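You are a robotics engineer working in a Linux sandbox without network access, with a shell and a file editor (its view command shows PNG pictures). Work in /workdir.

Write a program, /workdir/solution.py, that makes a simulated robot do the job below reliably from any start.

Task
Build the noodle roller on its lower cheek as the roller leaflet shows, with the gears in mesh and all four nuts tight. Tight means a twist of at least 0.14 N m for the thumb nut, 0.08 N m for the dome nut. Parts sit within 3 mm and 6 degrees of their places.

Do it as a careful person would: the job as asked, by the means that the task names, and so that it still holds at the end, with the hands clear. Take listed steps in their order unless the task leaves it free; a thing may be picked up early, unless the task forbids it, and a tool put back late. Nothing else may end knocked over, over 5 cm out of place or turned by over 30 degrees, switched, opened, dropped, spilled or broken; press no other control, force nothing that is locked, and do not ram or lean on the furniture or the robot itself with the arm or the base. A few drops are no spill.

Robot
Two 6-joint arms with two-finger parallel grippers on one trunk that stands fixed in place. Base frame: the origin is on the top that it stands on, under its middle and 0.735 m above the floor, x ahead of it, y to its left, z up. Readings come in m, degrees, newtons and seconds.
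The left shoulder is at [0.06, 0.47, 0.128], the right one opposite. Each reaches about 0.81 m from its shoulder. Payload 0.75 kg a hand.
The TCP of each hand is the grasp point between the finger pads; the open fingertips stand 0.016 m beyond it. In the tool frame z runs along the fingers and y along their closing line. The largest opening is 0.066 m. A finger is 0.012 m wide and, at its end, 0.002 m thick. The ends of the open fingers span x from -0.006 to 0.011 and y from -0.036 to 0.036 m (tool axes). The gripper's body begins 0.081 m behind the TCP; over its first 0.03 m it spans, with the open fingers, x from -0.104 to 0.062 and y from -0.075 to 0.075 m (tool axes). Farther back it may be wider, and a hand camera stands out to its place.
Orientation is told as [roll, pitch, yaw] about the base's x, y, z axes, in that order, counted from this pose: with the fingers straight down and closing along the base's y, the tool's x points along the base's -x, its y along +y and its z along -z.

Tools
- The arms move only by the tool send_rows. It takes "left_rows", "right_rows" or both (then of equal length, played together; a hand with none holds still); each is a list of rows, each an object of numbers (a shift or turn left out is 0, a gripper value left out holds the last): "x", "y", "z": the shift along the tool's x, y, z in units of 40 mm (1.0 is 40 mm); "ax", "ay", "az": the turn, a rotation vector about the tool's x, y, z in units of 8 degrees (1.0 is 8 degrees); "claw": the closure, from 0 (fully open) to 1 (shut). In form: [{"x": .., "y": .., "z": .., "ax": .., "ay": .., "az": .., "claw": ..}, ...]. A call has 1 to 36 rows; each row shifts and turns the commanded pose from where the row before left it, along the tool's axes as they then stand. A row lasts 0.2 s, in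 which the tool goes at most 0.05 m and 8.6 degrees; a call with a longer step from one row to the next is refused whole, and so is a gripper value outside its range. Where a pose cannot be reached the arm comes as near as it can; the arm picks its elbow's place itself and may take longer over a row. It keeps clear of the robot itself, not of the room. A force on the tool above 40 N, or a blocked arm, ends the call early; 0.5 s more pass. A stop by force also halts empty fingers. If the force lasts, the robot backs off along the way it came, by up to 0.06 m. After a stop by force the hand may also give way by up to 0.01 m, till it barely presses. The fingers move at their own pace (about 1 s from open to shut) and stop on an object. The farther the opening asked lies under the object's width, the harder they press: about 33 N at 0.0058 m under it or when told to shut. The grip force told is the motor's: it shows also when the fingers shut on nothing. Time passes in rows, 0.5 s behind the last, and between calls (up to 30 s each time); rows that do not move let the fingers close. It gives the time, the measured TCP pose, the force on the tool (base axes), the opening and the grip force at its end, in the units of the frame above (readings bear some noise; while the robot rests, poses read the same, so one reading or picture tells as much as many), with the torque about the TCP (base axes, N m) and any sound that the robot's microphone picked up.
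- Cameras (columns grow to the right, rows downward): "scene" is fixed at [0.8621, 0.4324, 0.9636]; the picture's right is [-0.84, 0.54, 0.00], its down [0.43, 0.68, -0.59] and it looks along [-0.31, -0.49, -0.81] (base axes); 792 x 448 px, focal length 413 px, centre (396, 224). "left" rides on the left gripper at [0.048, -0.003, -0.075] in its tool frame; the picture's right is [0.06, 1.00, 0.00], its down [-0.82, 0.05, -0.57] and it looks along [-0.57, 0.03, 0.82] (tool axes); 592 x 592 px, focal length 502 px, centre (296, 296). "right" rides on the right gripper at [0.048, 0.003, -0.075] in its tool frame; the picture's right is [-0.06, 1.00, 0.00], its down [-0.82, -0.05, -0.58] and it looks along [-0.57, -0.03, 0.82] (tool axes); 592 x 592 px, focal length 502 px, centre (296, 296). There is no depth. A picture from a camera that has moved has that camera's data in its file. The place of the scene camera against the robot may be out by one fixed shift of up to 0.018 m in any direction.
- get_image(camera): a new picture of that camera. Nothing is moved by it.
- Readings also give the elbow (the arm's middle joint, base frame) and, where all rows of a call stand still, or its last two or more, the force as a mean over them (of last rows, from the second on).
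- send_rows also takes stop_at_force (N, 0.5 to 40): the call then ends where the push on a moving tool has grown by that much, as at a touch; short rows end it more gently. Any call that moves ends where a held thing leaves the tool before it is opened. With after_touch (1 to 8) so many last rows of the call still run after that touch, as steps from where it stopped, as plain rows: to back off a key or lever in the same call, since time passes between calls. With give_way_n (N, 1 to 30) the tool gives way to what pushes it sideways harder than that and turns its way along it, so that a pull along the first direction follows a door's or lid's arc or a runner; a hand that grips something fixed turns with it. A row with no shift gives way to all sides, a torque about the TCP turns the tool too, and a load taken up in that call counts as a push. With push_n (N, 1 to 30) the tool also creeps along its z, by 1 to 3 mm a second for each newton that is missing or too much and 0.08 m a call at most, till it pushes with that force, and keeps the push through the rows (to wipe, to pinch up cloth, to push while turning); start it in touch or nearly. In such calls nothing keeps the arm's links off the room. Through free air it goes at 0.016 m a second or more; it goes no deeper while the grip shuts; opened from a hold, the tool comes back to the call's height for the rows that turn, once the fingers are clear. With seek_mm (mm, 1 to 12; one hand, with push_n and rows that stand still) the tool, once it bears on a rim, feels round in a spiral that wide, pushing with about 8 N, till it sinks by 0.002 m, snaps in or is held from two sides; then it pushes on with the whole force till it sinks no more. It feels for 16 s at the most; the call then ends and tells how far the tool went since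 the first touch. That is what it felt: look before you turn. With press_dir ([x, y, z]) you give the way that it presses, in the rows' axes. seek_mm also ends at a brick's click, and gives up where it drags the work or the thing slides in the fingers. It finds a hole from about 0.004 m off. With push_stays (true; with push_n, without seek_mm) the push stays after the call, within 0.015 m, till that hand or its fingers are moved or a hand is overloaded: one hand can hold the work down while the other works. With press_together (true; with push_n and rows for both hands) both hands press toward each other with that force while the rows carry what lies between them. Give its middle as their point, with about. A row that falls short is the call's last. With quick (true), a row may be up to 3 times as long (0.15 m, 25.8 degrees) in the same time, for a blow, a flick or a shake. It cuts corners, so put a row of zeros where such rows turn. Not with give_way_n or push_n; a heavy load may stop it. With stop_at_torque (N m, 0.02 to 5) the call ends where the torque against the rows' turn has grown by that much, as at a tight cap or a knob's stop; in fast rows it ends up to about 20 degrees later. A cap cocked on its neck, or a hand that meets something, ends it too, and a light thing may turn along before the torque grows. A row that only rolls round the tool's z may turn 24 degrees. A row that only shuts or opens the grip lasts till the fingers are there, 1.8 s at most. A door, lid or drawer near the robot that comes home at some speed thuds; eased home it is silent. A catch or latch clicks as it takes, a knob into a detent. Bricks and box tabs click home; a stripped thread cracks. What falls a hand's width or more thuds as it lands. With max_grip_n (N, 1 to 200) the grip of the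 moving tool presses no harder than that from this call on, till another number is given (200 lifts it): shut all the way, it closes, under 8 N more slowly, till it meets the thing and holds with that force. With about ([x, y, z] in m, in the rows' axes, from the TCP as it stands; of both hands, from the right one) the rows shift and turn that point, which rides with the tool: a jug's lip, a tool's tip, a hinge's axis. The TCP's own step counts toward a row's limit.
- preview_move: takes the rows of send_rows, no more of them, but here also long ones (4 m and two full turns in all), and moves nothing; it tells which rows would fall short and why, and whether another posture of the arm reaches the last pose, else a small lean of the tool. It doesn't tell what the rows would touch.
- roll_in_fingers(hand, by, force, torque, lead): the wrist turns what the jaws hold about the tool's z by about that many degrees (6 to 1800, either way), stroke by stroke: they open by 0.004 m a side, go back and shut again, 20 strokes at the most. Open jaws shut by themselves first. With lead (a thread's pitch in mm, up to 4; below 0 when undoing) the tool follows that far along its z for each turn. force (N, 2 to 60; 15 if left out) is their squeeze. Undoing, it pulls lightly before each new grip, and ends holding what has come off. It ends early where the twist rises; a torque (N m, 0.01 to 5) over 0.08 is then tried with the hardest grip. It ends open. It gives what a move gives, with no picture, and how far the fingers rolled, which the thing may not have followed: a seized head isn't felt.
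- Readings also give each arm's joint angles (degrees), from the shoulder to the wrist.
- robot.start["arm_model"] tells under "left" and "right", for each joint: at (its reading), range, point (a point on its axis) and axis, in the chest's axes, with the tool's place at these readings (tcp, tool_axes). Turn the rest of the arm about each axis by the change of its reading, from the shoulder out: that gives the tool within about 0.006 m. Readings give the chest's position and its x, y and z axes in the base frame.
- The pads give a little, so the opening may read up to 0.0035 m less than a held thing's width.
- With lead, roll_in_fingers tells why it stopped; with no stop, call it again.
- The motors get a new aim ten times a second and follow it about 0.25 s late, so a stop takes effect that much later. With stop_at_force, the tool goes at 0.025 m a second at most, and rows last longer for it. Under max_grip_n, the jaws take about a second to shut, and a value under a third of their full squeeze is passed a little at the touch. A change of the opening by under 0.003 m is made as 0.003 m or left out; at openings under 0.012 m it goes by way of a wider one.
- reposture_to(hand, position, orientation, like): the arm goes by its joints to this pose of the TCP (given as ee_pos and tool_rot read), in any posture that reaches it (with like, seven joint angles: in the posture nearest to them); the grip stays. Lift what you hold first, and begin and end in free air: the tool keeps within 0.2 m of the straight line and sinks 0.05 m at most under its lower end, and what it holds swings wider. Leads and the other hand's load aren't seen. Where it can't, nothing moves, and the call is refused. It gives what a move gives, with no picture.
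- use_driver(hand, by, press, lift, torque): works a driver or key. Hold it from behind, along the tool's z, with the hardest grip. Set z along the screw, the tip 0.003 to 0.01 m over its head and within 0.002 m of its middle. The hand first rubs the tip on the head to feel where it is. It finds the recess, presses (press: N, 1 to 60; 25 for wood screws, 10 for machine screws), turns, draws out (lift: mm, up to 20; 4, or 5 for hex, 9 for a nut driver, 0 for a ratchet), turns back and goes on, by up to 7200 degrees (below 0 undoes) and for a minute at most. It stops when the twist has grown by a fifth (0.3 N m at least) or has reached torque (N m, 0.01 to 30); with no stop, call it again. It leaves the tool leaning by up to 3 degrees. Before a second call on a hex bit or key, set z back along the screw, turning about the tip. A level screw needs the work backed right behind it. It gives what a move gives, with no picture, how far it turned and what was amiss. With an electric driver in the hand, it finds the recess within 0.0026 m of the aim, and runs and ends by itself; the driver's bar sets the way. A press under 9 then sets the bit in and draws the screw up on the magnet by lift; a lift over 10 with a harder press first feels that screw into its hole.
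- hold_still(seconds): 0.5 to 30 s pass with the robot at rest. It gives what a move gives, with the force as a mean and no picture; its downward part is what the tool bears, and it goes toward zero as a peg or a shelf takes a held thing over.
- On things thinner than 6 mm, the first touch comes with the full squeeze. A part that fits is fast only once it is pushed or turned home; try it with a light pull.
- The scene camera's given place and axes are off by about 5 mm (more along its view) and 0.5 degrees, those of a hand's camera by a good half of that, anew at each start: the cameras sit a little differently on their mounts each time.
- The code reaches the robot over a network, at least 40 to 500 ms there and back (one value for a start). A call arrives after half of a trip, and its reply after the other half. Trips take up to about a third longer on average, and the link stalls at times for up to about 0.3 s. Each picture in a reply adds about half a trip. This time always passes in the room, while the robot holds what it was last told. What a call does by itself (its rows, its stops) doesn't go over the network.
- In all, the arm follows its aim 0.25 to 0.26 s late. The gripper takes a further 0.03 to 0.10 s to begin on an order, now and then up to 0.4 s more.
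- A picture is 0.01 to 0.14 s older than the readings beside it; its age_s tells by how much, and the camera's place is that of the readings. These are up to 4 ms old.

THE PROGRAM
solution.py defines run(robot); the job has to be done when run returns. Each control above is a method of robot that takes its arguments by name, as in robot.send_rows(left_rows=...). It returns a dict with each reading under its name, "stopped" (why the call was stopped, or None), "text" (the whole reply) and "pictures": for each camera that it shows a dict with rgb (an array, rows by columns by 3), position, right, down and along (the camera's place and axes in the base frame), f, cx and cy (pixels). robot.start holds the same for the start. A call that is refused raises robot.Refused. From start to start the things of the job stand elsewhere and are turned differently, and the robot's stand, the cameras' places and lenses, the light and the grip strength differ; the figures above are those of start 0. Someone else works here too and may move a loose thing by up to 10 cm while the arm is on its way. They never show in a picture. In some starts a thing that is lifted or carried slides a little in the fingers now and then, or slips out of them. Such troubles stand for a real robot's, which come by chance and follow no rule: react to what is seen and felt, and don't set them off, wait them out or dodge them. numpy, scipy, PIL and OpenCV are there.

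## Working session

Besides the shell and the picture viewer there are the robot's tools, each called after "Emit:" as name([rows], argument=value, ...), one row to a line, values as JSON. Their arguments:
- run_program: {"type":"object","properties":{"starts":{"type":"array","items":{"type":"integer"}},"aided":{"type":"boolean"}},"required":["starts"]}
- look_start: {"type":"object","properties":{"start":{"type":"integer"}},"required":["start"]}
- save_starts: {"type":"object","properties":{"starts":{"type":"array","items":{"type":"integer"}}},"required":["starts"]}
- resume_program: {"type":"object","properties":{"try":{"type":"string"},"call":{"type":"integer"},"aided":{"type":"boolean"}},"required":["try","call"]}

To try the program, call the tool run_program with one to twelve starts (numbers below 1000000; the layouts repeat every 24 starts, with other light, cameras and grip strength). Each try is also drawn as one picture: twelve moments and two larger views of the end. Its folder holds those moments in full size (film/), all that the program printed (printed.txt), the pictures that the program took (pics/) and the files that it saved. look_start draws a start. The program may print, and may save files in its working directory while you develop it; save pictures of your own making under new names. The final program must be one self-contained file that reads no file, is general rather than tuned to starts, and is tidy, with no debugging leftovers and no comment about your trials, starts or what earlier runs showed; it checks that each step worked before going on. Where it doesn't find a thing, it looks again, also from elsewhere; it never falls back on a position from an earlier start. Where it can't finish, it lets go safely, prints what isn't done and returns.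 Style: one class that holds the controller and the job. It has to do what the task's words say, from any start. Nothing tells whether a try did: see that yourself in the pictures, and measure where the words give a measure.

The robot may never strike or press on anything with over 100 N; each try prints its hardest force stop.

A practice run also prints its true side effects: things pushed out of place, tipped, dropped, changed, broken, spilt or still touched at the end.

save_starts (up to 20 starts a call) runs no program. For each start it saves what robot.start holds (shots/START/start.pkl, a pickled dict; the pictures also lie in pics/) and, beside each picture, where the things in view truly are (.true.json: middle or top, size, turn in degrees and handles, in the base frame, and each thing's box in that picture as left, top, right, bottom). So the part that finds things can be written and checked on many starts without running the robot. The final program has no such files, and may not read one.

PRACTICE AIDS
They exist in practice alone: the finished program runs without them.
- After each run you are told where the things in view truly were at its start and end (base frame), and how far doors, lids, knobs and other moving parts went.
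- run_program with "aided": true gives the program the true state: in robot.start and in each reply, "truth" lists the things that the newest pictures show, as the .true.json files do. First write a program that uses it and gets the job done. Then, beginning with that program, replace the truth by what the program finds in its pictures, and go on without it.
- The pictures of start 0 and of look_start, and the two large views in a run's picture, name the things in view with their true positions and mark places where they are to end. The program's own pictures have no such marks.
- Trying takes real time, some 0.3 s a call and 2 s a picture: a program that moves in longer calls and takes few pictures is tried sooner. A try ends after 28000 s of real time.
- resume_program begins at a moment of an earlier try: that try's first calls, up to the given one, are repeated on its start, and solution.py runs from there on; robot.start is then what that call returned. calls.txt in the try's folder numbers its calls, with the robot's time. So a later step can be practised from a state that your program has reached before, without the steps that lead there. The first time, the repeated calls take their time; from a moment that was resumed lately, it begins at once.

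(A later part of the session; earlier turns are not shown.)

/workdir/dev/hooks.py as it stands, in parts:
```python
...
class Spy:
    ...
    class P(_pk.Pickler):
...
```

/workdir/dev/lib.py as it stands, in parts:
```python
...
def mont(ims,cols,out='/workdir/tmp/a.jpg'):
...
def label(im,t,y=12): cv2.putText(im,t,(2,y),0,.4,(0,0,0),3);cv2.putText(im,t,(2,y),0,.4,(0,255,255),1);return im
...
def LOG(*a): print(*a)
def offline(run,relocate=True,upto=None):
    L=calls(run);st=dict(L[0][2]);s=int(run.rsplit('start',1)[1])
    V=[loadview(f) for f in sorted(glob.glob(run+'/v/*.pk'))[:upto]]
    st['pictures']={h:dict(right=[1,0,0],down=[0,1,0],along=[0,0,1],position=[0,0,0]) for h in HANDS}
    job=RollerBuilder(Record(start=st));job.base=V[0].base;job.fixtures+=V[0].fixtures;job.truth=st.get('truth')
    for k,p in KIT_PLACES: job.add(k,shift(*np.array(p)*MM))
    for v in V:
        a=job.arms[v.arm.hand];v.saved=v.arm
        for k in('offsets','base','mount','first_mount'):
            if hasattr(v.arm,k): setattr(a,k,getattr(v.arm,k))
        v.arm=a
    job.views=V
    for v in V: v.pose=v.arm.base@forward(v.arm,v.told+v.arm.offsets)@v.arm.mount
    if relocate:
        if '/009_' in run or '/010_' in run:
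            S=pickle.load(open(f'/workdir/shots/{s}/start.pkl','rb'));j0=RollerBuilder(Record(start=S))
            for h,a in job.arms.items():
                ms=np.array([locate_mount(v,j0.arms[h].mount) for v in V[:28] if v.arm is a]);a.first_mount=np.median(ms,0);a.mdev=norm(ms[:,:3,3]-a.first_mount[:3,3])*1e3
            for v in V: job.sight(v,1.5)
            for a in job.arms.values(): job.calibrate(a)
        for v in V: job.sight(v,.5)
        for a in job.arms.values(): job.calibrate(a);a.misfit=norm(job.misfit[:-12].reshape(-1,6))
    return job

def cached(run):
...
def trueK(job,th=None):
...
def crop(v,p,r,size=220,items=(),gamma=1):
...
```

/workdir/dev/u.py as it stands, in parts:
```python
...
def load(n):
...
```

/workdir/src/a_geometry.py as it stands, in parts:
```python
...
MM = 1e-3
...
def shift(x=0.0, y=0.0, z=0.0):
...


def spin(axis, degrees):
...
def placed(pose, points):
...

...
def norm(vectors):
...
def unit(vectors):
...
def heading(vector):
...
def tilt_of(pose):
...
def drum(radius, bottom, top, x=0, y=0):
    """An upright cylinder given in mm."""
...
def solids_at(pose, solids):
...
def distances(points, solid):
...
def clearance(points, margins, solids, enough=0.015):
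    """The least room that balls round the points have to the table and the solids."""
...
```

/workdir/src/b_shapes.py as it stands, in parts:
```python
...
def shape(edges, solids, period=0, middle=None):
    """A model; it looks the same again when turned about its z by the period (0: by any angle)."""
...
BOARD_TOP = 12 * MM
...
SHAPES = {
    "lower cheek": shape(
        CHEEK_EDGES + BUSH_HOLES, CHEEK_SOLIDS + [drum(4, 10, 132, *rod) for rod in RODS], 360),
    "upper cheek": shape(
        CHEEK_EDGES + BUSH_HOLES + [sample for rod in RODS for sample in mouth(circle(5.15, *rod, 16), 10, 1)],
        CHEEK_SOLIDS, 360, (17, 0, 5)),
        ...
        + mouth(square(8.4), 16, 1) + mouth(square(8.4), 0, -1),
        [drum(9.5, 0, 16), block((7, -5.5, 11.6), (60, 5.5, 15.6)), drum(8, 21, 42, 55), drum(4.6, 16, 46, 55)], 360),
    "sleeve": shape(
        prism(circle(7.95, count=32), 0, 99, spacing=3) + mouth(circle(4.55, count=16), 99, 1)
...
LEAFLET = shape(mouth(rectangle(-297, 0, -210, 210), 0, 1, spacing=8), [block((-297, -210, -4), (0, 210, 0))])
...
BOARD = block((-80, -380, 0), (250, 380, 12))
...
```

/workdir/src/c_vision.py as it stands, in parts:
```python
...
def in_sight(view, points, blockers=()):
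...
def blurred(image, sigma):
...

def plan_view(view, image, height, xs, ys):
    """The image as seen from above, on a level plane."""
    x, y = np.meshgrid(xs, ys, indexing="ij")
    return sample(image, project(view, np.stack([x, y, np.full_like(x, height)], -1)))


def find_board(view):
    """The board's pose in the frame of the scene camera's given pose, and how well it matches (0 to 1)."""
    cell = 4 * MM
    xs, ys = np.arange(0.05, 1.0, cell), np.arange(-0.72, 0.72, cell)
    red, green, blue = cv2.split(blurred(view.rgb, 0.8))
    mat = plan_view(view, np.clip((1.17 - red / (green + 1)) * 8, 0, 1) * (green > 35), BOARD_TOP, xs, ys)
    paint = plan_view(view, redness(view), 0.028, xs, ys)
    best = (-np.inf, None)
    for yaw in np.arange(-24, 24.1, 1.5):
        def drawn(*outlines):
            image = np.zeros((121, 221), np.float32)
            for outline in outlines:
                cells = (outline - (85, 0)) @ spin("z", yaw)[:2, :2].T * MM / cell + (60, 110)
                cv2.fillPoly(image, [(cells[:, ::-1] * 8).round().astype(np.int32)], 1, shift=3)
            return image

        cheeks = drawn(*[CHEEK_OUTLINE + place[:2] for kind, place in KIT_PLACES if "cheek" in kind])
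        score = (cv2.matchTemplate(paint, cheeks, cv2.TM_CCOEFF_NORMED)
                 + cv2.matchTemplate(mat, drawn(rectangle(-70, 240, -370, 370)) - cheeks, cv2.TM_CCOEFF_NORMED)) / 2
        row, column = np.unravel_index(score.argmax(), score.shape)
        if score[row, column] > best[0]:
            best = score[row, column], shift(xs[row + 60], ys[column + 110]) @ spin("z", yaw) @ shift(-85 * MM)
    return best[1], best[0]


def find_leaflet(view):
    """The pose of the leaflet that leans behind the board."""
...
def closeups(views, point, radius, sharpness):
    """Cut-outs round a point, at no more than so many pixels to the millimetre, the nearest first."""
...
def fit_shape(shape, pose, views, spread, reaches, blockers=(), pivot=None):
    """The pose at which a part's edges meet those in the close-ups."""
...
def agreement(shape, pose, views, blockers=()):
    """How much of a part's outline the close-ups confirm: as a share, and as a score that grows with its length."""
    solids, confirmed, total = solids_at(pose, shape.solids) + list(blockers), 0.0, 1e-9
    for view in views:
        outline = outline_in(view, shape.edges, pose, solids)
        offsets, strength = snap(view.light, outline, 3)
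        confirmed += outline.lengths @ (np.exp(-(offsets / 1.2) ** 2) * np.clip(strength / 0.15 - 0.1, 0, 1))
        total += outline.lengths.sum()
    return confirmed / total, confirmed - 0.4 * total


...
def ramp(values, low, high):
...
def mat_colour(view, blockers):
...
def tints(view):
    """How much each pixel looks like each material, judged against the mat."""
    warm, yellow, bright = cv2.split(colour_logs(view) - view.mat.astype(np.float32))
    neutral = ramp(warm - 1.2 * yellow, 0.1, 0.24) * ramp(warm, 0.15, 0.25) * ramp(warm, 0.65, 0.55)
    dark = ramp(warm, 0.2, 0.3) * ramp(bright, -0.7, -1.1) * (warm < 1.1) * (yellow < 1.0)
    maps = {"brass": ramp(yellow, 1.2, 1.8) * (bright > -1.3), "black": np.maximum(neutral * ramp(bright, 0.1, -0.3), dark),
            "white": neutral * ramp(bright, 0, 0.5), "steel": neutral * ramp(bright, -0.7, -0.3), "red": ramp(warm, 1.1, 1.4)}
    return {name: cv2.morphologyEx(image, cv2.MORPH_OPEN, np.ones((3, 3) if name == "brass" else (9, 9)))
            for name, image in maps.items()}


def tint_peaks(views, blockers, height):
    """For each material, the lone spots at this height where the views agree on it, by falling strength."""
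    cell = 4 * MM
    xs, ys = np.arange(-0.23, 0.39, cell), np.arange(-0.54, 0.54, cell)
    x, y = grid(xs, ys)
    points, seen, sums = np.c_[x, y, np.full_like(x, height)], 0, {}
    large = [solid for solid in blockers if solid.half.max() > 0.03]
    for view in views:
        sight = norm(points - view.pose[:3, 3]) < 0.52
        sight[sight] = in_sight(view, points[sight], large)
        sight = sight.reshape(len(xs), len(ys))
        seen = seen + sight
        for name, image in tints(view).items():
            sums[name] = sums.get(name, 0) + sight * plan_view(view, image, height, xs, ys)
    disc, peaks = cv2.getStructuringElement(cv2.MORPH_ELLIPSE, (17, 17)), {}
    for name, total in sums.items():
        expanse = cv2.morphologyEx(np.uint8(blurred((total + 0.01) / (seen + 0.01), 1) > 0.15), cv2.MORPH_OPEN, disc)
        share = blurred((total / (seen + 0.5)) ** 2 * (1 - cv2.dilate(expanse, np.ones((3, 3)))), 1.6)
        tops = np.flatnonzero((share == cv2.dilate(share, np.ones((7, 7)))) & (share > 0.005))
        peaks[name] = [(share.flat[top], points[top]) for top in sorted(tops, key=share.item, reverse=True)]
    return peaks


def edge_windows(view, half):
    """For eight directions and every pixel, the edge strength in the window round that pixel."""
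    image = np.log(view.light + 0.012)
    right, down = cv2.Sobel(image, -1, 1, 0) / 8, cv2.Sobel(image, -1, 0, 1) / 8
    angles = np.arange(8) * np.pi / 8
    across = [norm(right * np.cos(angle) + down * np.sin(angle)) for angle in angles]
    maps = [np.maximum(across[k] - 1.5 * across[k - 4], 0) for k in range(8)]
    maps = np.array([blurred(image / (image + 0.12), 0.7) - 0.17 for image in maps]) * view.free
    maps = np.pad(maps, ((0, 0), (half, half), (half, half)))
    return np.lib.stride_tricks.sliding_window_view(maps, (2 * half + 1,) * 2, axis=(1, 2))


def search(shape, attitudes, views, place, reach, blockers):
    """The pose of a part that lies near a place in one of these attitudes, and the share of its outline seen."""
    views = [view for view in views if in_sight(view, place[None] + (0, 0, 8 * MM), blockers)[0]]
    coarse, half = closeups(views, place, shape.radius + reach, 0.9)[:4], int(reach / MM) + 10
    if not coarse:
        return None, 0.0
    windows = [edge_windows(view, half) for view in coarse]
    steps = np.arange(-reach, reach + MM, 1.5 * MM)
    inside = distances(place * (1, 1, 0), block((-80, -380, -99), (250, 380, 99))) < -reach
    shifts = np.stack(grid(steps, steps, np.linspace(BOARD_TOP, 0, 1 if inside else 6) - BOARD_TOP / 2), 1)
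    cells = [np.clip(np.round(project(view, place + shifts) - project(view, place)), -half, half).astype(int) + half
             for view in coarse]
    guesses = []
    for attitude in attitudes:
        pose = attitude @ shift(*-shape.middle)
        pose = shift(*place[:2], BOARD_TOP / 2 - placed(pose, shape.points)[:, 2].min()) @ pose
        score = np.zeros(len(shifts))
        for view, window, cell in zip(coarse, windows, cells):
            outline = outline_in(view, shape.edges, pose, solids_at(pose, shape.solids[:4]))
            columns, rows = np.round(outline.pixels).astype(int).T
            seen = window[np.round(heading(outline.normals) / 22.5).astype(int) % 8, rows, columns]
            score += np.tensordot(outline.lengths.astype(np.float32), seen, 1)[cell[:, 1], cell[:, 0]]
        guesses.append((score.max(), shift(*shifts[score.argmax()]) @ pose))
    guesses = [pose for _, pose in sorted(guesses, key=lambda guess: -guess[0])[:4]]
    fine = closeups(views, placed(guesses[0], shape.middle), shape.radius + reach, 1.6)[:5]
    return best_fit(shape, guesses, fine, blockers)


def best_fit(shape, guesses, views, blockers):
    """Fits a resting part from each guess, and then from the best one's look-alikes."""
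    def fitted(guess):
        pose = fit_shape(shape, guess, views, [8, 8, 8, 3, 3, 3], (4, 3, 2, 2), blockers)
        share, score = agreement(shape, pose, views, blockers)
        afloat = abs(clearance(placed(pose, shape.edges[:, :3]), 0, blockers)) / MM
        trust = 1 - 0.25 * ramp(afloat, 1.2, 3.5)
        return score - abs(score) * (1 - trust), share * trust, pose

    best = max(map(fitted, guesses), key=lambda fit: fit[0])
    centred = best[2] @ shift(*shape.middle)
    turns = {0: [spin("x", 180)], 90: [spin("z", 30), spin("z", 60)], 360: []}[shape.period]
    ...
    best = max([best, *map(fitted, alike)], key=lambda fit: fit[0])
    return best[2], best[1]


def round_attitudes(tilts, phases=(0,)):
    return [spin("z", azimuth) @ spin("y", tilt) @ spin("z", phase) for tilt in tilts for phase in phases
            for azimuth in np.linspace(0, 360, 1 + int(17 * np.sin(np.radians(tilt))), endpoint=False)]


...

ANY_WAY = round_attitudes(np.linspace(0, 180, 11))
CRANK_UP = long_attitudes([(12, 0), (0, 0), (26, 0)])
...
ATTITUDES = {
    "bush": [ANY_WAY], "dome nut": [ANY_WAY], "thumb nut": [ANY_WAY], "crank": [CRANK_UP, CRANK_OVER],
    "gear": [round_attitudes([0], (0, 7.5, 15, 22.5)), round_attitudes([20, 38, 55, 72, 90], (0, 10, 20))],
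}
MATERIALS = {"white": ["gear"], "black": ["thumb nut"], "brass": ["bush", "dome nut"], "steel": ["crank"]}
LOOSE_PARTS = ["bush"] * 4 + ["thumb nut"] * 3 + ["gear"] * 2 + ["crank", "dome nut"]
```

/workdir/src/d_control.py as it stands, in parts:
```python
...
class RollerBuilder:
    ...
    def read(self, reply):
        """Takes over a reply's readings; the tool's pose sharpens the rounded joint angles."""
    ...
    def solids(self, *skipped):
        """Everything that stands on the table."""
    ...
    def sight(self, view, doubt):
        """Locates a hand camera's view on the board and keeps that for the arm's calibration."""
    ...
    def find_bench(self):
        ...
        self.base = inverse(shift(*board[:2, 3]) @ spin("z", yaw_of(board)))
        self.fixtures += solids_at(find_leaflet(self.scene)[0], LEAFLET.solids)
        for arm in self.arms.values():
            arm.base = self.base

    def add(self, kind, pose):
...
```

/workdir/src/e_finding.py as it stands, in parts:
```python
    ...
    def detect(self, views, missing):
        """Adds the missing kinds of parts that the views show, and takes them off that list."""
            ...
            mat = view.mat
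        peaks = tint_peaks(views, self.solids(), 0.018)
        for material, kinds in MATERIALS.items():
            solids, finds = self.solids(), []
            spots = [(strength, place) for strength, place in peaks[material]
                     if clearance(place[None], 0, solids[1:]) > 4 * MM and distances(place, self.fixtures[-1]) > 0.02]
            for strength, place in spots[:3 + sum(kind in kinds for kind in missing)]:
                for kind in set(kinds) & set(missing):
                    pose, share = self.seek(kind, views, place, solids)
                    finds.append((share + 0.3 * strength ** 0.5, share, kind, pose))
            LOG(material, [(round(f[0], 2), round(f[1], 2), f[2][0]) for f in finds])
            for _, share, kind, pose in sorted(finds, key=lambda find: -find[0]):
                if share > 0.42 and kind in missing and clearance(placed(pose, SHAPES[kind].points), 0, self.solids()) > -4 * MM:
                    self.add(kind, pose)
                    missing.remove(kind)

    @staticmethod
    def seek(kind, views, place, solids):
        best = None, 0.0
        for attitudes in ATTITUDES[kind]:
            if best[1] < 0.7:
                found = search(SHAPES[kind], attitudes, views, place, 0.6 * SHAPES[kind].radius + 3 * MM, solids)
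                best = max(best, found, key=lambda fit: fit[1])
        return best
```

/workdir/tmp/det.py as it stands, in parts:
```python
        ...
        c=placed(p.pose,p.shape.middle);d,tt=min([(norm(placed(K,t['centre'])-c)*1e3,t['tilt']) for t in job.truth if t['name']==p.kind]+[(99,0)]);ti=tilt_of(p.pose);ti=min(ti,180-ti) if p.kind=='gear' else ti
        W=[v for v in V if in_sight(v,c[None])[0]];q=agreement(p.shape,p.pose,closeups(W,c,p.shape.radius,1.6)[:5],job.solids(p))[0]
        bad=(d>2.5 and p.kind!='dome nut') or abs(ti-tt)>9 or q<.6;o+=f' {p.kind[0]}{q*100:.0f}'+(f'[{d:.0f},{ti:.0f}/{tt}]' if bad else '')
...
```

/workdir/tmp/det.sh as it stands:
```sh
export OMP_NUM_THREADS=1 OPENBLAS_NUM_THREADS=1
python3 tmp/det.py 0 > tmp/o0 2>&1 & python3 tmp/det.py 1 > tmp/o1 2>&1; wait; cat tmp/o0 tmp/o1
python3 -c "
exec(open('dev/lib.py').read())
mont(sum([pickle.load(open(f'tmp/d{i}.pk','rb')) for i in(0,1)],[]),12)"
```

View /workdir/tmp/a.jpg

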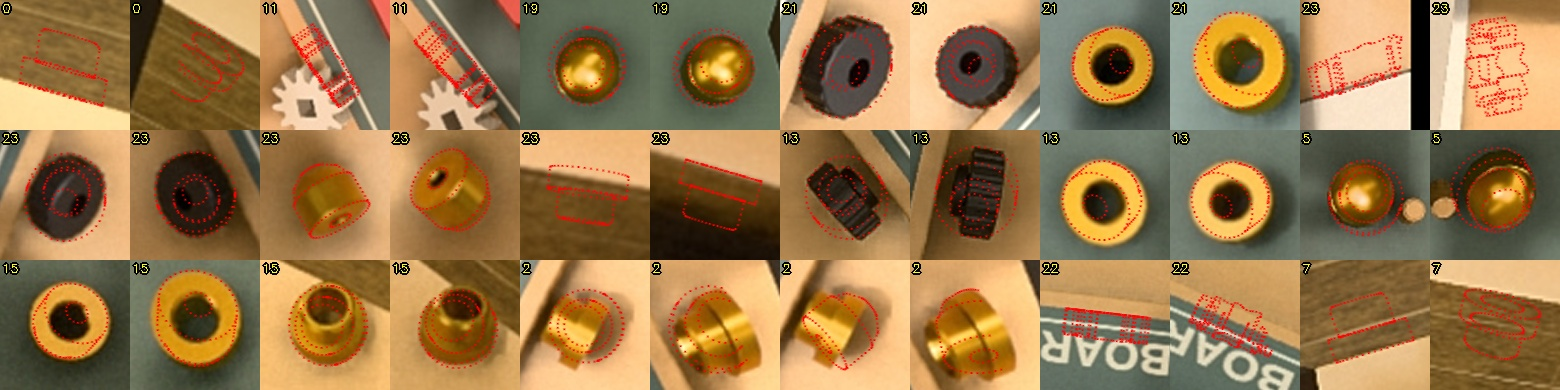

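```bash
cd /workdir && cat > tmp/t.py <<'E'
exec(open('dev/lib.py').read())
C=[]
for r in sorted(glob.glob('runs/009*')+glob.glob('runs/010*'))+['runs/011_start13']:
    job=cached(r);K=trueK(job);V=job.views[:28];sol=job.solids();m=None
    for v in V: c=mat_colour(v,sol);m=v.mat=m if c is None else c
    peaks=tint_peaks(V,sol,.018)
    for t in job.truth:
        if t['name'] in ATTITUDES:
            c=placed(K,t['centre']);P=peaks[[m for m in MATERIALS if t['name'] in MATERIALS[m]][0]];k=min(range(len(P)),key=lambda k:norm((P[k][1]-c)[:2]))
            if t['tilt']>5 and t['name']!='crank' or c[2]<.014 or t['name']=='crank' and t['tilt']!=12:
                W=closeups(V,c,.09 if t['name']=='crank' else .04,3)
                C.append(Record(r=r[14:],kind=t['name'],c=c,tilt=t['tilt'],place=P[k][1],V=W,sol=sol));print(r[14:],t['name'],t['tilt'],(c*1e3).round(),'rank',k,'%.2f'%P[k][0],((P[k][1]-c)*1e3).round(),sum(in_sight(v,c[None],sol)[0] for v in V))
pickle.dump(C,open('/tmp/cases.pk','wb'))
E
python3 tmp/t.py
```

```text
0 bush 76 [ 258. -314.   12.] rank 2 0.26 [-0. -2.  6.] 6
0 crank 89 [ 21. 400.   9.] rank 3 0.21 [-15. -12.   9.] 5
0 thumb nut 52 [-90. 245.  12.] rank 1 0.63 [-0. -1.  6.] 7
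5 bush 180 [ 291. -238.    8.] rank 5 0.17 [-17.  -6.  10.] 6
5 bush 66 [ 122. -389.   11.] rank 2 0.28 [-4.  1.  7.] 7
5 bush 10 [  75. -390.    9.] rank 1 0.39 [-1.  2.  9.] 6
1 bush 75 [ 258. -323.   12.] rank 0 0.42 [-0. -1.  6.] 7
1 thumb nut 180 [141. 424.   8.] rank 1 0.64 [-3. -4. 10.] 6
10 gear 37 [255. 353.  14.] rank 1 0.52 [-1. -1.  4.] 4
10 gear 30 [171. 389.  13.] rank 2 0.43 [ 3. -1.  5.] 5
10 crank 0 [247. 299.  24.] rank 3 0.33 [ 7.  1. -6.] 5
11 gear 41 [  6. 385.  15.] rank 3 0.47 [0. 3. 3.] 8
11 crank 89 [284. 229.   9.] rank 2 0.34 [-10.  31.   9.] 8
11 thumb nut 26 [-91. 294.  10.] rank 2 0.67 [ 1. -2.  8.] 7
15 bush 180 [ 295. -165.    8.] rank 6 0.11 [-17.  -7.  10.] 7
15 crank 25 [-83. 251.  25.] rank 3 0.31 [ 9. -3. -7.] 9
19 bush 180 [ 294. -191.    8.] rank 3 0.19 [-16.  -9.  10.] 7
19 crank 89 [269. 357.  15.] rank 2 0.28 [-19.  23.   3.] 3
2 bush 90 [  22. -392.   13.] rank 0 0.42 [-0. -0.  5.] 8
2 thumb nut 180 [ 52. 428.   8.] rank 1 0.53 [-2. -4. 10.] 4
2 thumb nut 90 [  3. 391.  14.] rank 2 0.52 [-1.  1.  4.] 7
21 thumb nut 29 [ 62. 391.  11.] rank 0 0.72 [0. 1. 7.] 7
22 gear 32 [258.  12.  13.] rank 0 0.60 [-0.  4.  5.] 11
22 thumb nut 29 [215. 391.  11.] rank 1 0.64 [-1.  1.  7.] 5
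22 thumb nut 54 [-89. 375.  13.] rank 2 0.62 [-1.  1.  5.] 6
23 bush 0 [ 263. -153.    8.] rank 1 0.36 [-5.  1. 10.] 8
23 gear 25 [263. 204.  12.] rank 0 0.59 [-1.  4.  6.] 8
23 gear 40 [254. -41.  15.] rank 1 0.53 [-0.  5.  3.] 10
23 crank 0 [243.  97.  24.] rank 3 0.24 [ 3. -5. -6.] 10
23 thumb nut 46 [-24. 391.  12.] rank 2 0.64 [-2.  1.  6.] 6
3 crank 101 [257. 134.  16.] rank 5 0.03 [-23. -10.   2.] 9
4 bush 180 [ -62. -421.    8.] rank 2 0.30 [ 4. -3. 10.] 5
4 gear 47 [254. 327.  15.] rank 1 0.52 [0. 1. 3.] 7
4 thumb nut 27 [-90. 249.  10.] rank 2 0.66 [ 0. -1.  8.] 5
7 bush 67 [ -90. -339.   11.] rank 0 0.48 [-0. -1.  7.] 6
7 gear 41 [-84. 358.  15.] rank 3 0.39 [-2.  6.  3.] 6
13 thumb nut 90 [-46. 393.  14.] rank 3 0.52 [ 0. -1.  4.] 6
```

```bash
cd /workdir && python3 - <<'E'
s=open('src/c_vision.py').read()
s=s.replace('''    maps = {"brass": ramp(yellow, 1.2, 1.8) * (bright > -1.3), "black": np.maximum(neutral * ramp(bright, 0.1, -0.3), dark),
''','''    ground = cv2.morphologyEx(np.where(view.free, blurred(yellow, 3), 9), cv2.MORPH_OPEN, np.ones((111, 111)))
    maps = {"brass": ramp(yellow, 1.2, 1.8) * ramp(yellow - ground, 0.4, 0.9) * (bright > -1.6),
            "black": np.maximum(neutral * ramp(bright, 0.1, -0.3), dark),
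''')
s=s.replace('''np.stack([x, y, np.full_like(x, height)], -1)))''','''np.stack([x, y, height + 0 * x], -1)))''')
s=s.replace('def tint_peaks(views, blockers, height):','def tint_peaks(views, blockers):').replace("lone spots at this height where","lone spots just above the bench where")
s=s.replace('''    points, seen, sums = np.c_[x, y, np.full_like(x, height)], 0, {}
''','''    height = 0.021 - BOARD_TOP * ramp(distances(np.c_[x, y, 0 * x], BOARD), 0, 0.02)
    points, seen, sums = np.c_[x, y, height], 0, {}
''').replace("plan_view(view, image, height, xs, ys)\n    disc","plan_view(view, image, height.reshape(sight.shape), xs, ys)\n    disc")
s=s.replace('''key=lambda guess: -guess[0])[:4]]
    fine = closeups(views, placed(guesses[0], shape.middle), shape.radius + reach, 1.6)[:5]
    return best_fit(shape, guesses, fine, blockers)''','''key=lambda guess: -guess[0])[:NG]]
    guesses = [fit_shape(shape, pose, coarse, [10, 10, 10, 3, 3, 3], (4, 3, 3, 2)) for pose in guesses]
    guesses.sort(key=lambda pose: -agreement(shape, pose, coarse, blockers)[1])
    return best_fit(shape, guesses[:3], closeups(views, place, shape.radius + reach, 1.6)[:5], blockers)''').replace("reach, 0.9)[:4]","reach, CS)[:4]")
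s+="NG=14;CS=.9\n"
open('src/c_vision.py','w').write(s)
E
sed -i 's/tint_peaks(views, self.solids(), 0.018)/tint_peaks(views, self.solids())/' src/e_finding.py; sed -i 's/,sol,.018)/,sol)/' tmp/t.py; python3 tmp/t.py | grep -E "bush|crank"
cat > tmp/t2.py <<'E'
exec(open('dev/lib.py').read())
cv2.setNumThreads(1);exec(sys.argv[1]);o='';t0=time.time()
for c in pickle.load(open('/tmp/cases.pk','rb')):
    if c.kind=='crank': continue
    P,q=RollerBuilder.seek(c.kind,c.V,c.place,c.sol);ti=tilt_of(P);ti=min(ti,180-ti) if c.kind=='gear' else ti;d=norm(placed(P,SHAPES[c.kind].middle)-c.c)*1e3
    o+=f' {c.kind[0]}{q*100:.0f}'+(f'[{c.r}:{d:.0f},{ti:.0f}/{c.tilt}]' if d>2.5 or abs(ti-c.tilt)>8 else '')
print(sys.argv[1],'%.0fs'%(time.time()-t0),o)
E
export OMP_NUM_THREADS=1 OPENBLAS_NUM_THREADS=1; python3 tmp/t2.py "CS=.9" & python3 tmp/t2.py "CS=.6"; wait
```

```text
0 bush 76 [ 258. -314.   12.] rank 3 0.28 [ 4. -2.  2.] 6
0 crank 89 [ 21. 400.   9.] rank 3 0.24 [-11. -12.   7.] 5
5 bush 180 [ 291. -238.    8.] rank 0 0.46 [-5. -2.  1.] 6
5 bush 66 [ 122. -389.   11.] rank 5 0.37 [-8. -3.  3.] 7
5 bush 10 [  75. -390.    9.] rank 2 0.42 [-5.  2.  7.] 6
1 bush 75 [ 258. -323.   12.] rank 0 0.50 [-0. -1.  4.] 7
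10 crank 0 [247. 299.  24.] rank 3 0.34 [11.  1. -8.] 5
11 crank 89 [284. 229.   9.] rank 2 0.36 [-2. 31.  0.] 8
15 bush 180 [ 295. -165.    8.] rank 1 0.43 [-5. -3.  1.] 7
15 crank 25 [-83. 251.  25.] rank 3 0.31 [ 9. -3. -4.] 9
19 bush 180 [ 294. -191.    8.] rank 0 0.48 [-4. -1.  1.] 7
19 crank 89 [269. 357.  15.] rank 2 0.34 [-19.  23.   6.] 3
2 bush 90 [  22. -392.   13.] rank 0 0.46 [-0. -0.  1.] 8
23 bush 0 [ 263. -153.    8.] rank 1 0.41 [-5.  1.  8.] 8
23 crank 0 [243.  97.  24.] rank 3 0.22 [-1. -5. -3.] 10
3 crank 101 [257. 134.  16.] rank 5 0.04 [-23. -10.   5.] 9
4 bush 180 [ -62. -421.    8.] rank 1 0.41 [ 0. -3.  1.] 5
7 bush 67 [ -90. -339.   11.] rank 0 0.53 [-0. -1.  4.] 6
CS=.9 24s  b48[0:3,136/76] t69 b79 b34[5:5,158/66] b79 b73 t77 g82 g87 g84 t76 b77 b71 b37[2:12,21/90] t74 t71 t75 g86 t80 t77 b74 g81 g70 t72 b76 g75 t74 b80 g89 t74
CS=.6 25s  b47[0:3,137/76] t69 b79 b36[5:9,138/66] b80 b42[1:7,164/75] t77 g82 g33[10:12,14/30] g38[11:20,84/41] t75 b77 b71 b44[2:6,164/90] t73 t72 t75 g45[22:5,55/32] t80 t77 b73 g31[23:16,8/25] g33[23:22,67/40] t49[23:2,6/46] b76 g75 t73 b42[7:4,153/67] g34[7:16,71/41] t50[13:2,148/90]
```

```bash
cd /workdir && python3 - <<'E'
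s=open('src/c_vision.py').read()
s=s.replace("int(reach / MM) + 10","int(CS * (reach / MM + 9))").replace("blurred(image / (image + 0.12), 0.7) - 0.17","blurred(cv2.dilate(image / (image + 0.12), np.ones((DI, DI))), BL) - OF")
s+="DI=1;BL=.7;OF=.17\n"
open('src/c_vision.py','w').write(s)
E
export OMP_NUM_THREADS=1 OPENBLAS_NUM_THREADS=1; (for a in "CS=1.4" "CS=1.4;DI=3;OF=.25" "CS=1.4;BL=1.3" "CS=1.4;OF=.1" "CS=1.4;OF=.25" "CS=1.4;DI=3;OF=.35"; do echo "$a"; done) | xargs -P2 -d'\n' -n1 python3 tmp/t2.py | sed -E 's/ [a-z][0-9]+( |$)/ /g; s/ [a-z][0-9]+( |$)/ /g'
```

```text
CS=1.4;DI=3;OF=.25 24s  b46[0:3,173/76] b79 g87 b70 b45[2:5,169/90] g86 g81 g75 t75
CS=1.4 24s  b70 g82 b77 b46[2:6,173/90] g86 g81 g75 t75
CS=1.4;BL=1.3 24s  b47[0:5,12/76] b79 g87 b70 b46[2:6,173/90] g87 g81 g75 t75
CS=1.4;OF=.1 24s  b47[0:5,12/76] b79 g87 b70 b46[2:6,173/90] g86 g81 g75 t75
CS=1.4;OF=.25 25s  b70 g82 b77 b46[2:6,173/90] g86 g81 g75 t75
CS=1.4;DI=3;OF=.35 26s  b70 g82 b77 b45[2:5,169/90] g86 g81 g75 t75
```

```bash
cd /workdir && cat > tmp/t3.py <<'E'
exec(open('dev/lib.py').read())
ims=[]
for c in pickle.load(open('/tmp/cases.pk','rb')):
    if c.kind=='bush' and c.r in('2','0'):
        sh=SHAPES['bush'];V=closeups([v for v in c.V if in_sight(v,c.c[None],c.sol)[0]],c.c,.026,1.6)[:5];R=[]
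        for az in range(0,360,15):
            P=fit_shape(sh,shift(*c.c)@spin('z',az)@spin('y',c.tilt)@shift(*-sh.middle),V,[8,8,8,3,3,3],(4,3,2,2),c.sol);R.append((agreement(sh,P,V,c.sol)[::-1],az,P))
        b=max(R,key=lambda r:r[0]);print(b[:2],tilt_of(b[2]),(placed(b[2],sh.middle)-c.c)*1e3);ims+=[crop(v,c.c,.022,200,[('bush',b[2])]) for v in V]
mont(ims,5)
E
python3 tmp/t3.py
```

```text
((np.float64(195.9850091371694), np.float64(0.7041305865137296)), 345) 73.7861531386387 [ 0.09 -0.02 -0.69]
((np.float64(422.978304301306), np.float64(0.7537537490357015)), 270) 89.91646083863749 [-0.25 -0.55 -0.11]
```

```bash
cd /workdir && python3 - <<'E'
s=open('src/c_vision.py').read()
s=s.replace("int(CS * (reach / MM + 9))","int(1.4 * reach / MM) + 12").replace("blurred(cv2.dilate(image / (image + 0.12), np.ones((DI, DI))), BL) - OF","blurred(image / (image + 0.12), 0.8) - 0.22").replace("reach, CS)[:4]","reach, 1.4)[:4]")
s=s.replace("NG=14;CS=.9\n","").replace("DI=1;BL=.7;OF=.17\n","")
s=s.replace('''    guesses = [pose for _, pose in sorted(guesses, key=lambda guess: -guess[0])[:NG]]
''','''    guesses = [pose for _, pose in sorted(guesses, key=lambda guess: -guess[0])]
    tilts = [round(float(tilt_of(pose))) for pose in guesses]
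    guesses = [pose for rank, pose in enumerate(guesses) if tilts[:rank].count(tilts[rank]) < 2][:14]
''').replace("1 + int(17 * np.sin","1 + int(27 * np.sin").replace("ANY_WAY = round_attitudes(np.linspace(0, 180, 11))","ANY_WAY = [round_attitudes([0, 180]), round_attitudes(range(15, 180, 15))]").replace("[ANY_WAY]","ANY_WAY").replace("[20, 38, 55, 72, 90]","[15, 30, 45, 60, 75, 90]")
open('src/c_vision.py','w').write(s)
s=open('src/e_finding.py').read()
a=s.index("        for material, kinds");
s=s[:a]+'''        for material, kinds in MATERIALS.items():
            for strength, place in peaks[material][:9]:
                wanted, solids = [kind for kind in kinds if kind in missing], self.solids()
                if wanted and clearance(place[None], 0, solids[1:]) > 5 * MM and distances(place, self.leaflet) > 0.025:
                    share, kind, pose = self.recognise(wanted, views, place, solids)
                    LOG('detect', kind, round(share, 2), round(strength, 2), place * 1e3)
                    if share > 0.62:
                        self.add(kind, pose)
                        missing.remove(kind)

    @staticmethod
    def recognise(kinds, views, place, solids):
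        """Which of these kinds fits best near a place; the usual attitudes are tried first."""
        best = 0.0, None, None
        for stage in (0, 1):
            for kind in kinds:
                if best[0] < 0.7:
                    reach = 0.6 * SHAPES[kind].radius + 3 * MM
                    pose, share = search(SHAPES[kind], ATTITUDES[kind][stage], views, place, reach, solids)
                    best = max(best, (share, kind, pose), key=lambda fit: fit[0])
        return best
'''
open('src/e_finding.py','w').write(s)
s=open('src/d_control.py').read()
s=s.replace("        self.fixtures += solids_at(find_leaflet(self.scene)[0], LEAFLET.solids)\n","        self.leaflet, = solids_at(find_leaflet(self.scene)[0], LEAFLET.solids)\n        self.fixtures.append(self.leaflet)\n")
open('src/d_control.py','w').write(s)
s=open('dev/lib.py').read()
s=s.replace("job.truth=st.get('truth')","job.truth=st.get('truth');job.leaflet=V[0].fixtures[0]")
open('dev/lib.py','w').write(s)
E
bash tmp/det.sh
```

```text
0 12s [] g87 g76 t75 t69 t72 d78 b82 b80 b70 b81 c71
1 9s [] g85 g82 t78 t77 t75 b74 d77 b79 b69[99,63/0] b79 c75
11 18s ['bush'] g84 g88 t76 t70 t75 d83 b85 b82 b81 c73[99,26/0]
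19 35s ['crank'] g82 g83 t79 t75 t77 b74 d88 b78 b81 b70
21 10s [] g87 g87 t75 t74 t73 d83 b77 b80 b79 b78 c76
23 12s [] g81 g70 t78 t73 t72 d74[99,115/0] b72 b75 b80 b80 c74
4 15s ['bush'] g78 g88 t79 t75 t73 b76 d80 b82 b79 c85
13 12s [] g89 g87 t76 t72 t75 d78 b80 b74 b82 b84 c73
5 9s [] g89 g85 t78 t74 t77 b78 b76 b79 d81 b70 c78
10 13s [] g82 g87 t76 t74 t75 d83 b81 b82 b80 b84 c80
15 9s [] g88 g87 t74 t80 t79 d76 b77 b83 b81 b76 c74
2 23s ['bush', 'dome nut'] g84 g81 t69 t74 t71 b71 b78 b81 c70
22 10s [] g87 g84 t72 t80 t77 d77 b74 b81 b80 b79 c82
3 15s [] g85 g89 t80 t74 t70 d85 b76 b77 b81 b70 c74
7 11s [] g85 g89 t77 t70 t75 b82 d79 b83 b79 b77 c77
```

```bash
cd /workdir && cat > tmp/t3.py <<'E'
exec(open('dev/lib.py').read())
ims=[]
for s in sys.argv[1:]:
    job=cached('runs/010_start'+s);K=trueK(job);job.views=V=job.views[:28];M=list(LOOSE_PARTS);L=[]
    def LOG(*a): L.append(a)
    job.detect(V,M);print(s,[(str(a[1])[0],float(a[2]),round(float(a[3]),2),*a[4][:2].round().astype(int).tolist()) for a in L if a[1] not in('gear','thumb nut')])
    for t in job.truth:
        c=placed(K,t['centre'])
        if t['name'] in ATTITUDES and min(norm(placed(p.pose,p.shape.middle)-c) for p in job.parts)>.004:
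            print('  missed',t['name'],t['tilt'],c*1e3);ims+=[label(crop(v,c,.04,160),s) for v in sorted([v for v in V if in_sight(v,c[None])[0]],key=lambda v:norm(v.pose[:3,3]-c))[:3]]
    for p in job.parts[7:]:
        c=placed(p.pose,p.shape.middle)
        if p.kind!='dome nut' and min(norm(placed(K,t['centre'])-c) for t in job.truth)>.004: ims+=[label(crop(v,c,.04,160,[(p.kind,p.pose)]),s) for v in sorted([v for v in V if in_sight(v,c[None])[0]],key=lambda v:norm(v.pose[:3,3]-c))[:3]]
mont(ims,9)
E
python3 tmp/t3.py 1 11 4 2 19
```

```text
1 [('b', 0.74, 0.5, 258, -324), ('d', 0.77, 0.44, -58, -68), ('b', 0.49, 0.36, 314, 532), ('b', 0.82, 0.36, 142, -332), ('b', 0.69, 0.31, 318, -540), ('b', 0.79, 0.23, 34, -140), ('c', 0.76, 0.21, 234, 228)]
  missed bush 0 [  40.97 -350.43   20.  ]
11 [('d', 0.83, 0.34, 158, 140), ('b', 0.35, 0.11, -174, -240), ('b', 0.85, 0.1, 90, -352), ('b', 0.56, 0.1, 322, 160), ('b', 0.82, 0.1, -30, 132), ('b', 0.84, 0.1, 198, -164), ('b', 0.52, 0.08, 314, 4), ('b', 0.5, 0.08, 334, -16), ('b', 0.58, 0.07, 326, -148), ('c', 0.58, 0.36, 282, 260), ('c', 0.71, 0.07, -174, -220)]
  missed bush 0 [ -46.88 -358.67   20.  ]
  missed crank 89 [283.57 229.21   9.  ]
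4 [('b', 0.44, 0.51, -170, -244), ('b', 0.76, 0.41, -62, -424), ('d', 0.8, 0.4, 218, 156), ('b', 0.82, 0.3, 230, -220), ('b', 0.56, 0.13, 326, 516), ('b', 0.54, 0.12, 314, 4), ('b', 0.53, 0.11, 330, 32), ('b', 0.78, 0.08, -50, -140), ('b', 0.55, 0.07, 318, -156), ('c', 0.56, 0.53, -230, -228), ('c', 0.85, 0.53, 230, 228)]
  missed bush 0 [   4.37 -298.5    20.  ]
2 [('b', 0.46, 0.46, 22, -392), ('d', 0.51, 0.33, -50, 100), ('b', 0.71, 0.2, 166, 72), ('b', 0.75, 0.19, 238, -272), ('b', 0.81, 0.11, 26, -116), ('b', 0.4, 0.09, 338, 488), ('d', 0.54, 0.08, 358, 432), ('d', 0.52, 0.08, 358, 396), ('d', 0.46, 0.02, 342, 204), ('c', 0.69, 0.42, 234, 180)]
  missed bush 90 [  22.38 -391.84   13.  ]
19 [('b', 0.7, 0.48, 290, -192), ('d', 0.83, 0.38, 146, 136), ('b', 0.78, 0.28, 238, -340), ('b', 0.81, 0.25, 166, -304), ('b', 0.69, 0.21, 18, -284), ('c', 0.39, 0.34, 250, 380), ('c', 0.45, 0.07, 218, -300), ('c', 0.54, 0.06, 222, -268), ('c', 0.53, 0.06, 222, -244), ('c', 0.39, 0.05, -182, -224), ('c', 0.35, 0.01, 90, -280)]
  missed crank 89 [268.6  356.81  15.  ]
```

View /workdir/tmp/a.jpg

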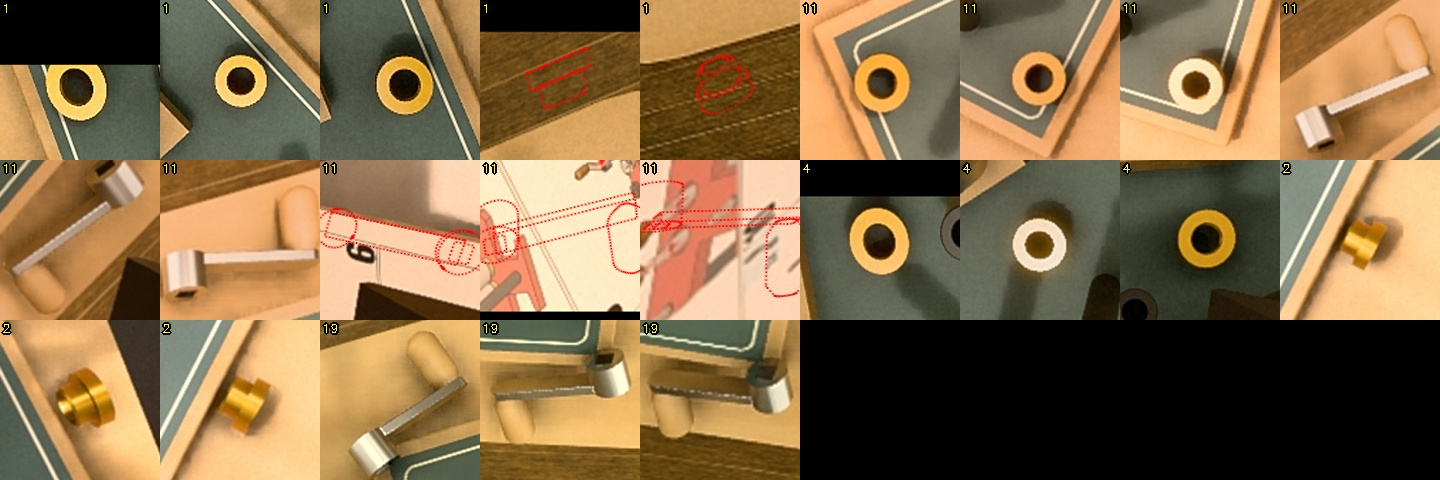

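```bash
cd /workdir && python3 - <<'E'
s=open('src/c_vision.py').read()
s=s.replace("ramp(yellow, 1.2, 1.8) * ramp(yellow - ground","ramp(yellow, 0.7, 1.4) * ramp(yellow - ground")
s=s.replace("""    height = 0.021 - BOARD_TOP * ramp(distances(np.c_[x, y, 0 * x], BOARD), 0, 0.02)
    points, seen, sums = np.c_[x, y, height], 0, {}""","""    outside = distances(np.c_[x, y, 0 * x], BOARD).reshape(len(xs), len(ys))
    height = 0.021 - BOARD_TOP * ramp(outside, 0, 0.02)
    points, seen, sums = np.c_[x, y, height.ravel()], 0, {}""").replace("height.reshape(sight.shape)","height")
s=s.replace("np.ones((3, 3)))), 1.6)\n","np.ones((3, 3)))), 1.6)\n        share *= np.exp(-outside / 0.05)\n").replace("(share > 0.005)","(share > 0.01)")
open('src/c_vision.py','w').write(s)
s=open('src/b_shapes.py').read()
s=s.replace("drum(4.6, 16, 46, 55)], 360)","drum(4.6, 16, 46, 55)],\n        360, (18, 0, 13))")
open('src/b_shapes.py','w').write(s)
E
sed -i 's/reach = 0.6 \* SHAPES\[kind\].radius + 3 \* MM/reach = 0.35 * SHAPES[kind].radius + 7 * MM/' src/e_finding.py
sed -i 's/placed(p.pose,p.shape.middle)/placed(p.pose,(.0268,0,.023) if p.kind=="crank" else p.shape.middle)/g' tmp/det.py tmp/t3.py
cat > tmp/t4.py <<'E'
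exec(open('dev/lib.py').read())
job=cached('runs/010_start2');V=job.views[:28];sol=job.solids();ims=[]
_f=fit_shape
def fit_shape(sh,P,V,sp,re,*a):
    Q=_f(sh,P,V,sp,re,*a);print('%.0f/%.0f'%(tilt_of(P),heading(P[:3,2])),(placed(P,sh.middle)*1e3).round(),'-> %.0f'%tilt_of(Q),np.round(agreement(sh,Q,V,sol),2),end='; ');return Q
for k,p,st in(('bush',(22,-392,14),1),('dome nut',(-50,100,21),0)):
    p=np.array(p)*MM;P,q=search(SHAPES[k],ATTITUDES[k][st],V,p,.012,sol);print()
    ims+=[crop(v,p,.026,200,[(k,P)]) for v in closeups([v for v in V if in_sight(v,p[None]+(0,0,.008),sol)[0]],p,.026,1.4)[:5]]
mont(ims,5)
E
python3 tmp/t4.py
```

```text
90/90 [  17. -380.   20.] -> 89 [ 0.42 17.73]; 165/-154 [  23. -396.   10.] -> 167 [ 0.45 52.26]; 150/-51 [  22. -395.   11.] -> 153 [ 0.44 38.56]; 165/-103 [  23. -395.   12.] -> 162 [ 0.44 48.54]; 90/180 [  26. -394.   13.] -> 90 [  0.34 -49.77]; 150/-129 [  23. -395.   11.] -> 148 [ 0.44 40.5 ]; 135/-18 [  20. -395.   13.] -> 135 [ 0.45 47.43]; 120/180 [  23. -394.   14.] -> 117 [ 0.44 30.12]; 120/0 [  20. -394.   14.] -> 120 [  0.38 -17.92]; 135/0 [  20. -394.   13.] -> 134 [  0.34 -61.19]; 75/-173 [  23. -394.   12.] -> 71 [ 0.42 16.82]; 60/0 [  20. -394.   13.] -> 57 [  0.38 -13.83]; 75/173 [  25. -394.   12.] -> 70 [ 0.43 24.74]; 60/15 [  22. -396.   13.] -> 55 [ 0.44 29.9 ]; 167/-155 [  24. -396.   11.] -> 170 [ 0.46 89.4 ]; 162/-109 [  24. -395.   12.] -> 164 [ 0.44 66.53]; 135/-20 [  20. -395.   12.] -> 139 [ 0.44 58.22]; 10/32 [  25. -396.   11.] -> 8 [ 0.42 28.37]; 10/32 [  24. -396.    7.] -> 16 [ 0.44 49.46]; 10/32 [  23. -397.    3.] -> 8 [ 0.45 59.69]; 
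0/0 [-52. 102.  22.] -> 2 [  0.78 222.96]; 180/0 [-52. 102.  21.] -> 179 [  0.73 241.09]; 179/-63 [-51. 101.  15.] -> 179 [  0.67 259.39]; 2/101 [-51. 101.  22.] -> 1 [  0.67 162.9 ]; 1/110 [-52. 101.  14.] -> 6 [ 0.54 74.38]; 1/110 [-52. 101.  10.] -> 1 [ 0. -0.]; 1/110 [-52. 101.   6.] -> 1 [ 0. -0.]; 
```

View /workdir/tmp/a.jpg

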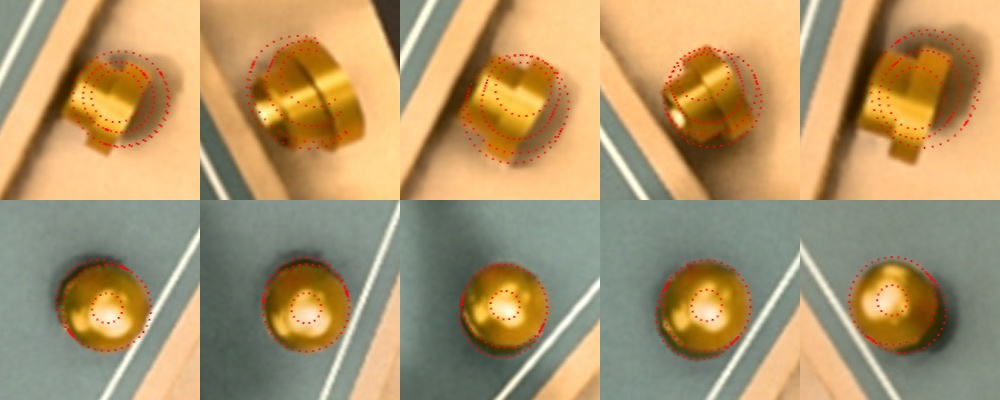

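```bash
cd /workdir && python3 - <<'E'
s=open('src/c_vision.py').read()
s=s.replace("""    maps = np.array([blurred(image / (image + 0.12), 0.8) - 0.22 for image in maps]) * view.free
""","""    maps = [image / (image + 0.12) for image in maps]
    maps = np.array([blurred(image, 0.9) - 0.7 * blurred(image, 3) - 0.06 for image in maps]) * view.free
""").replace("confirmed - 0.4 * total","confirmed - 0.55 * total")
s=s.replace("""    views = [view for view in views if in_sight(view, place[None] + (0, 0, 8 * MM), blockers)[0]]
    coarse, half = closeups(views, place, shape.radius + reach, 1.4)[:4], int""","""    views = varied([view for view in views if in_sight(view, place[None] + (0, 0, 8 * MM), blockers)[0]], place, 5)
    coarse, half = closeups(views[:4], place, shape.radius + reach, 1.4), int""").replace("reach, 1.6)[:5], blockers)","reach, 1.6), blockers)")
s=s.replace("""def fit_shape(""",'''def varied(views, point, count):
    """So many views of a point that are near to it and differ in their direction."""
    chosen = []

    def worth(view):
        ray = view.pose[:3, 3] - point
        novelty = min([norm(unit(ray) - unit(other.pose[:3, 3] - point)) for other in chosen], default=1)
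        return np.sqrt(novelty) / norm(ray)

    while len(chosen) < min(count, len(views)):
        chosen.append(max(views, key=worth))
    return chosen


def fit_shape(''').replace("key=lambda pose: -agreement(shape, pose, coarse, blockers)[1]","key=lambda pose: -agreement(shape, pose, coarse, blockers)[0]")
s=s.replace("return score - abs(score) * (1 - trust), share * trust, pose","return share * trust, pose").replace("share, score = agreement(shape, pose, views, blockers)\n        afloat","share = agreement(shape, pose, views, blockers)\n        afloat").replace("centred = best[2] @","centred = best[1] @").replace("return best[2], best[1]","return best[1], best[0]")
s=s.replace("return confirmed / total, confirmed - 0.55 * total","return confirmed / total").replace("coarse, blockers)[0]","coarse, blockers)").replace('''"""How much of a part's outline the close-ups confirm: as a share, and as a score that grows with its length."""''','''"""The share of a part's outline that the close-ups confirm."""''').replace("list(blockers), 0.0, 1e-9","list(blockers), 0.0, 15.0")
open('src/c_vision.py','w').write(s)
E
sed -i 's/,job.solids(p))\[0\]/,job.solids(p))/' tmp/det.py; bash tmp/det.sh
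```

```text
0 11s [] g86 g75 t68 t68 t70 d76 b81 b78 b69 b80 c71
1 7s [] g85 g80 t75 t73 t76 d73 b72 b78 b76 b77 c75
11 13s [] g83 g87 t74 t69 t72 d80 b82 b81 b80 b84 c72
19 10s [] g81 g82 t77 t73 t76 d86 b78 b67 b79 b74 c74
21 8s [] g86 g87 t72 t68 t74 d81 b76 b78 b76 b75 c74
23 9s [] g69 g81 t73 t72 t71 b77 b70 b74 b78 d73[99,115/0] c73
4 9s [] g77 g87 t77 t74 t72 d78 b80 b76 b78 b76 c84
13 10s [] g87 g85 t73 t66 t74 d77 b77 b80 b70 b82 c73
5 7s [] g88 g84 t76 t74 t77 d79 b75 b78 b70 b77 c78
10 11s [] g81 g87 t73 t70 t74 d80 b81 b81 b81 b78 c80
15 7s [] g87 g86 t67 t79 t78 d74 b80 b81 b75 b76 c74
2 14s [] g77 g81 t63 t70 t73 b74 d67 b71 b77 b79 c69
22 12s [] g85 g83 t66 t76 t79 d74 b74 b77 b80 b77 c81
3 11s [] g81 g88 t76 t72 t67 d80 b77 b77 b72 b72 c68
7 11s [] g80 g88 t74 t69 t74 d75 b81 b82 b76 b63 c77
```

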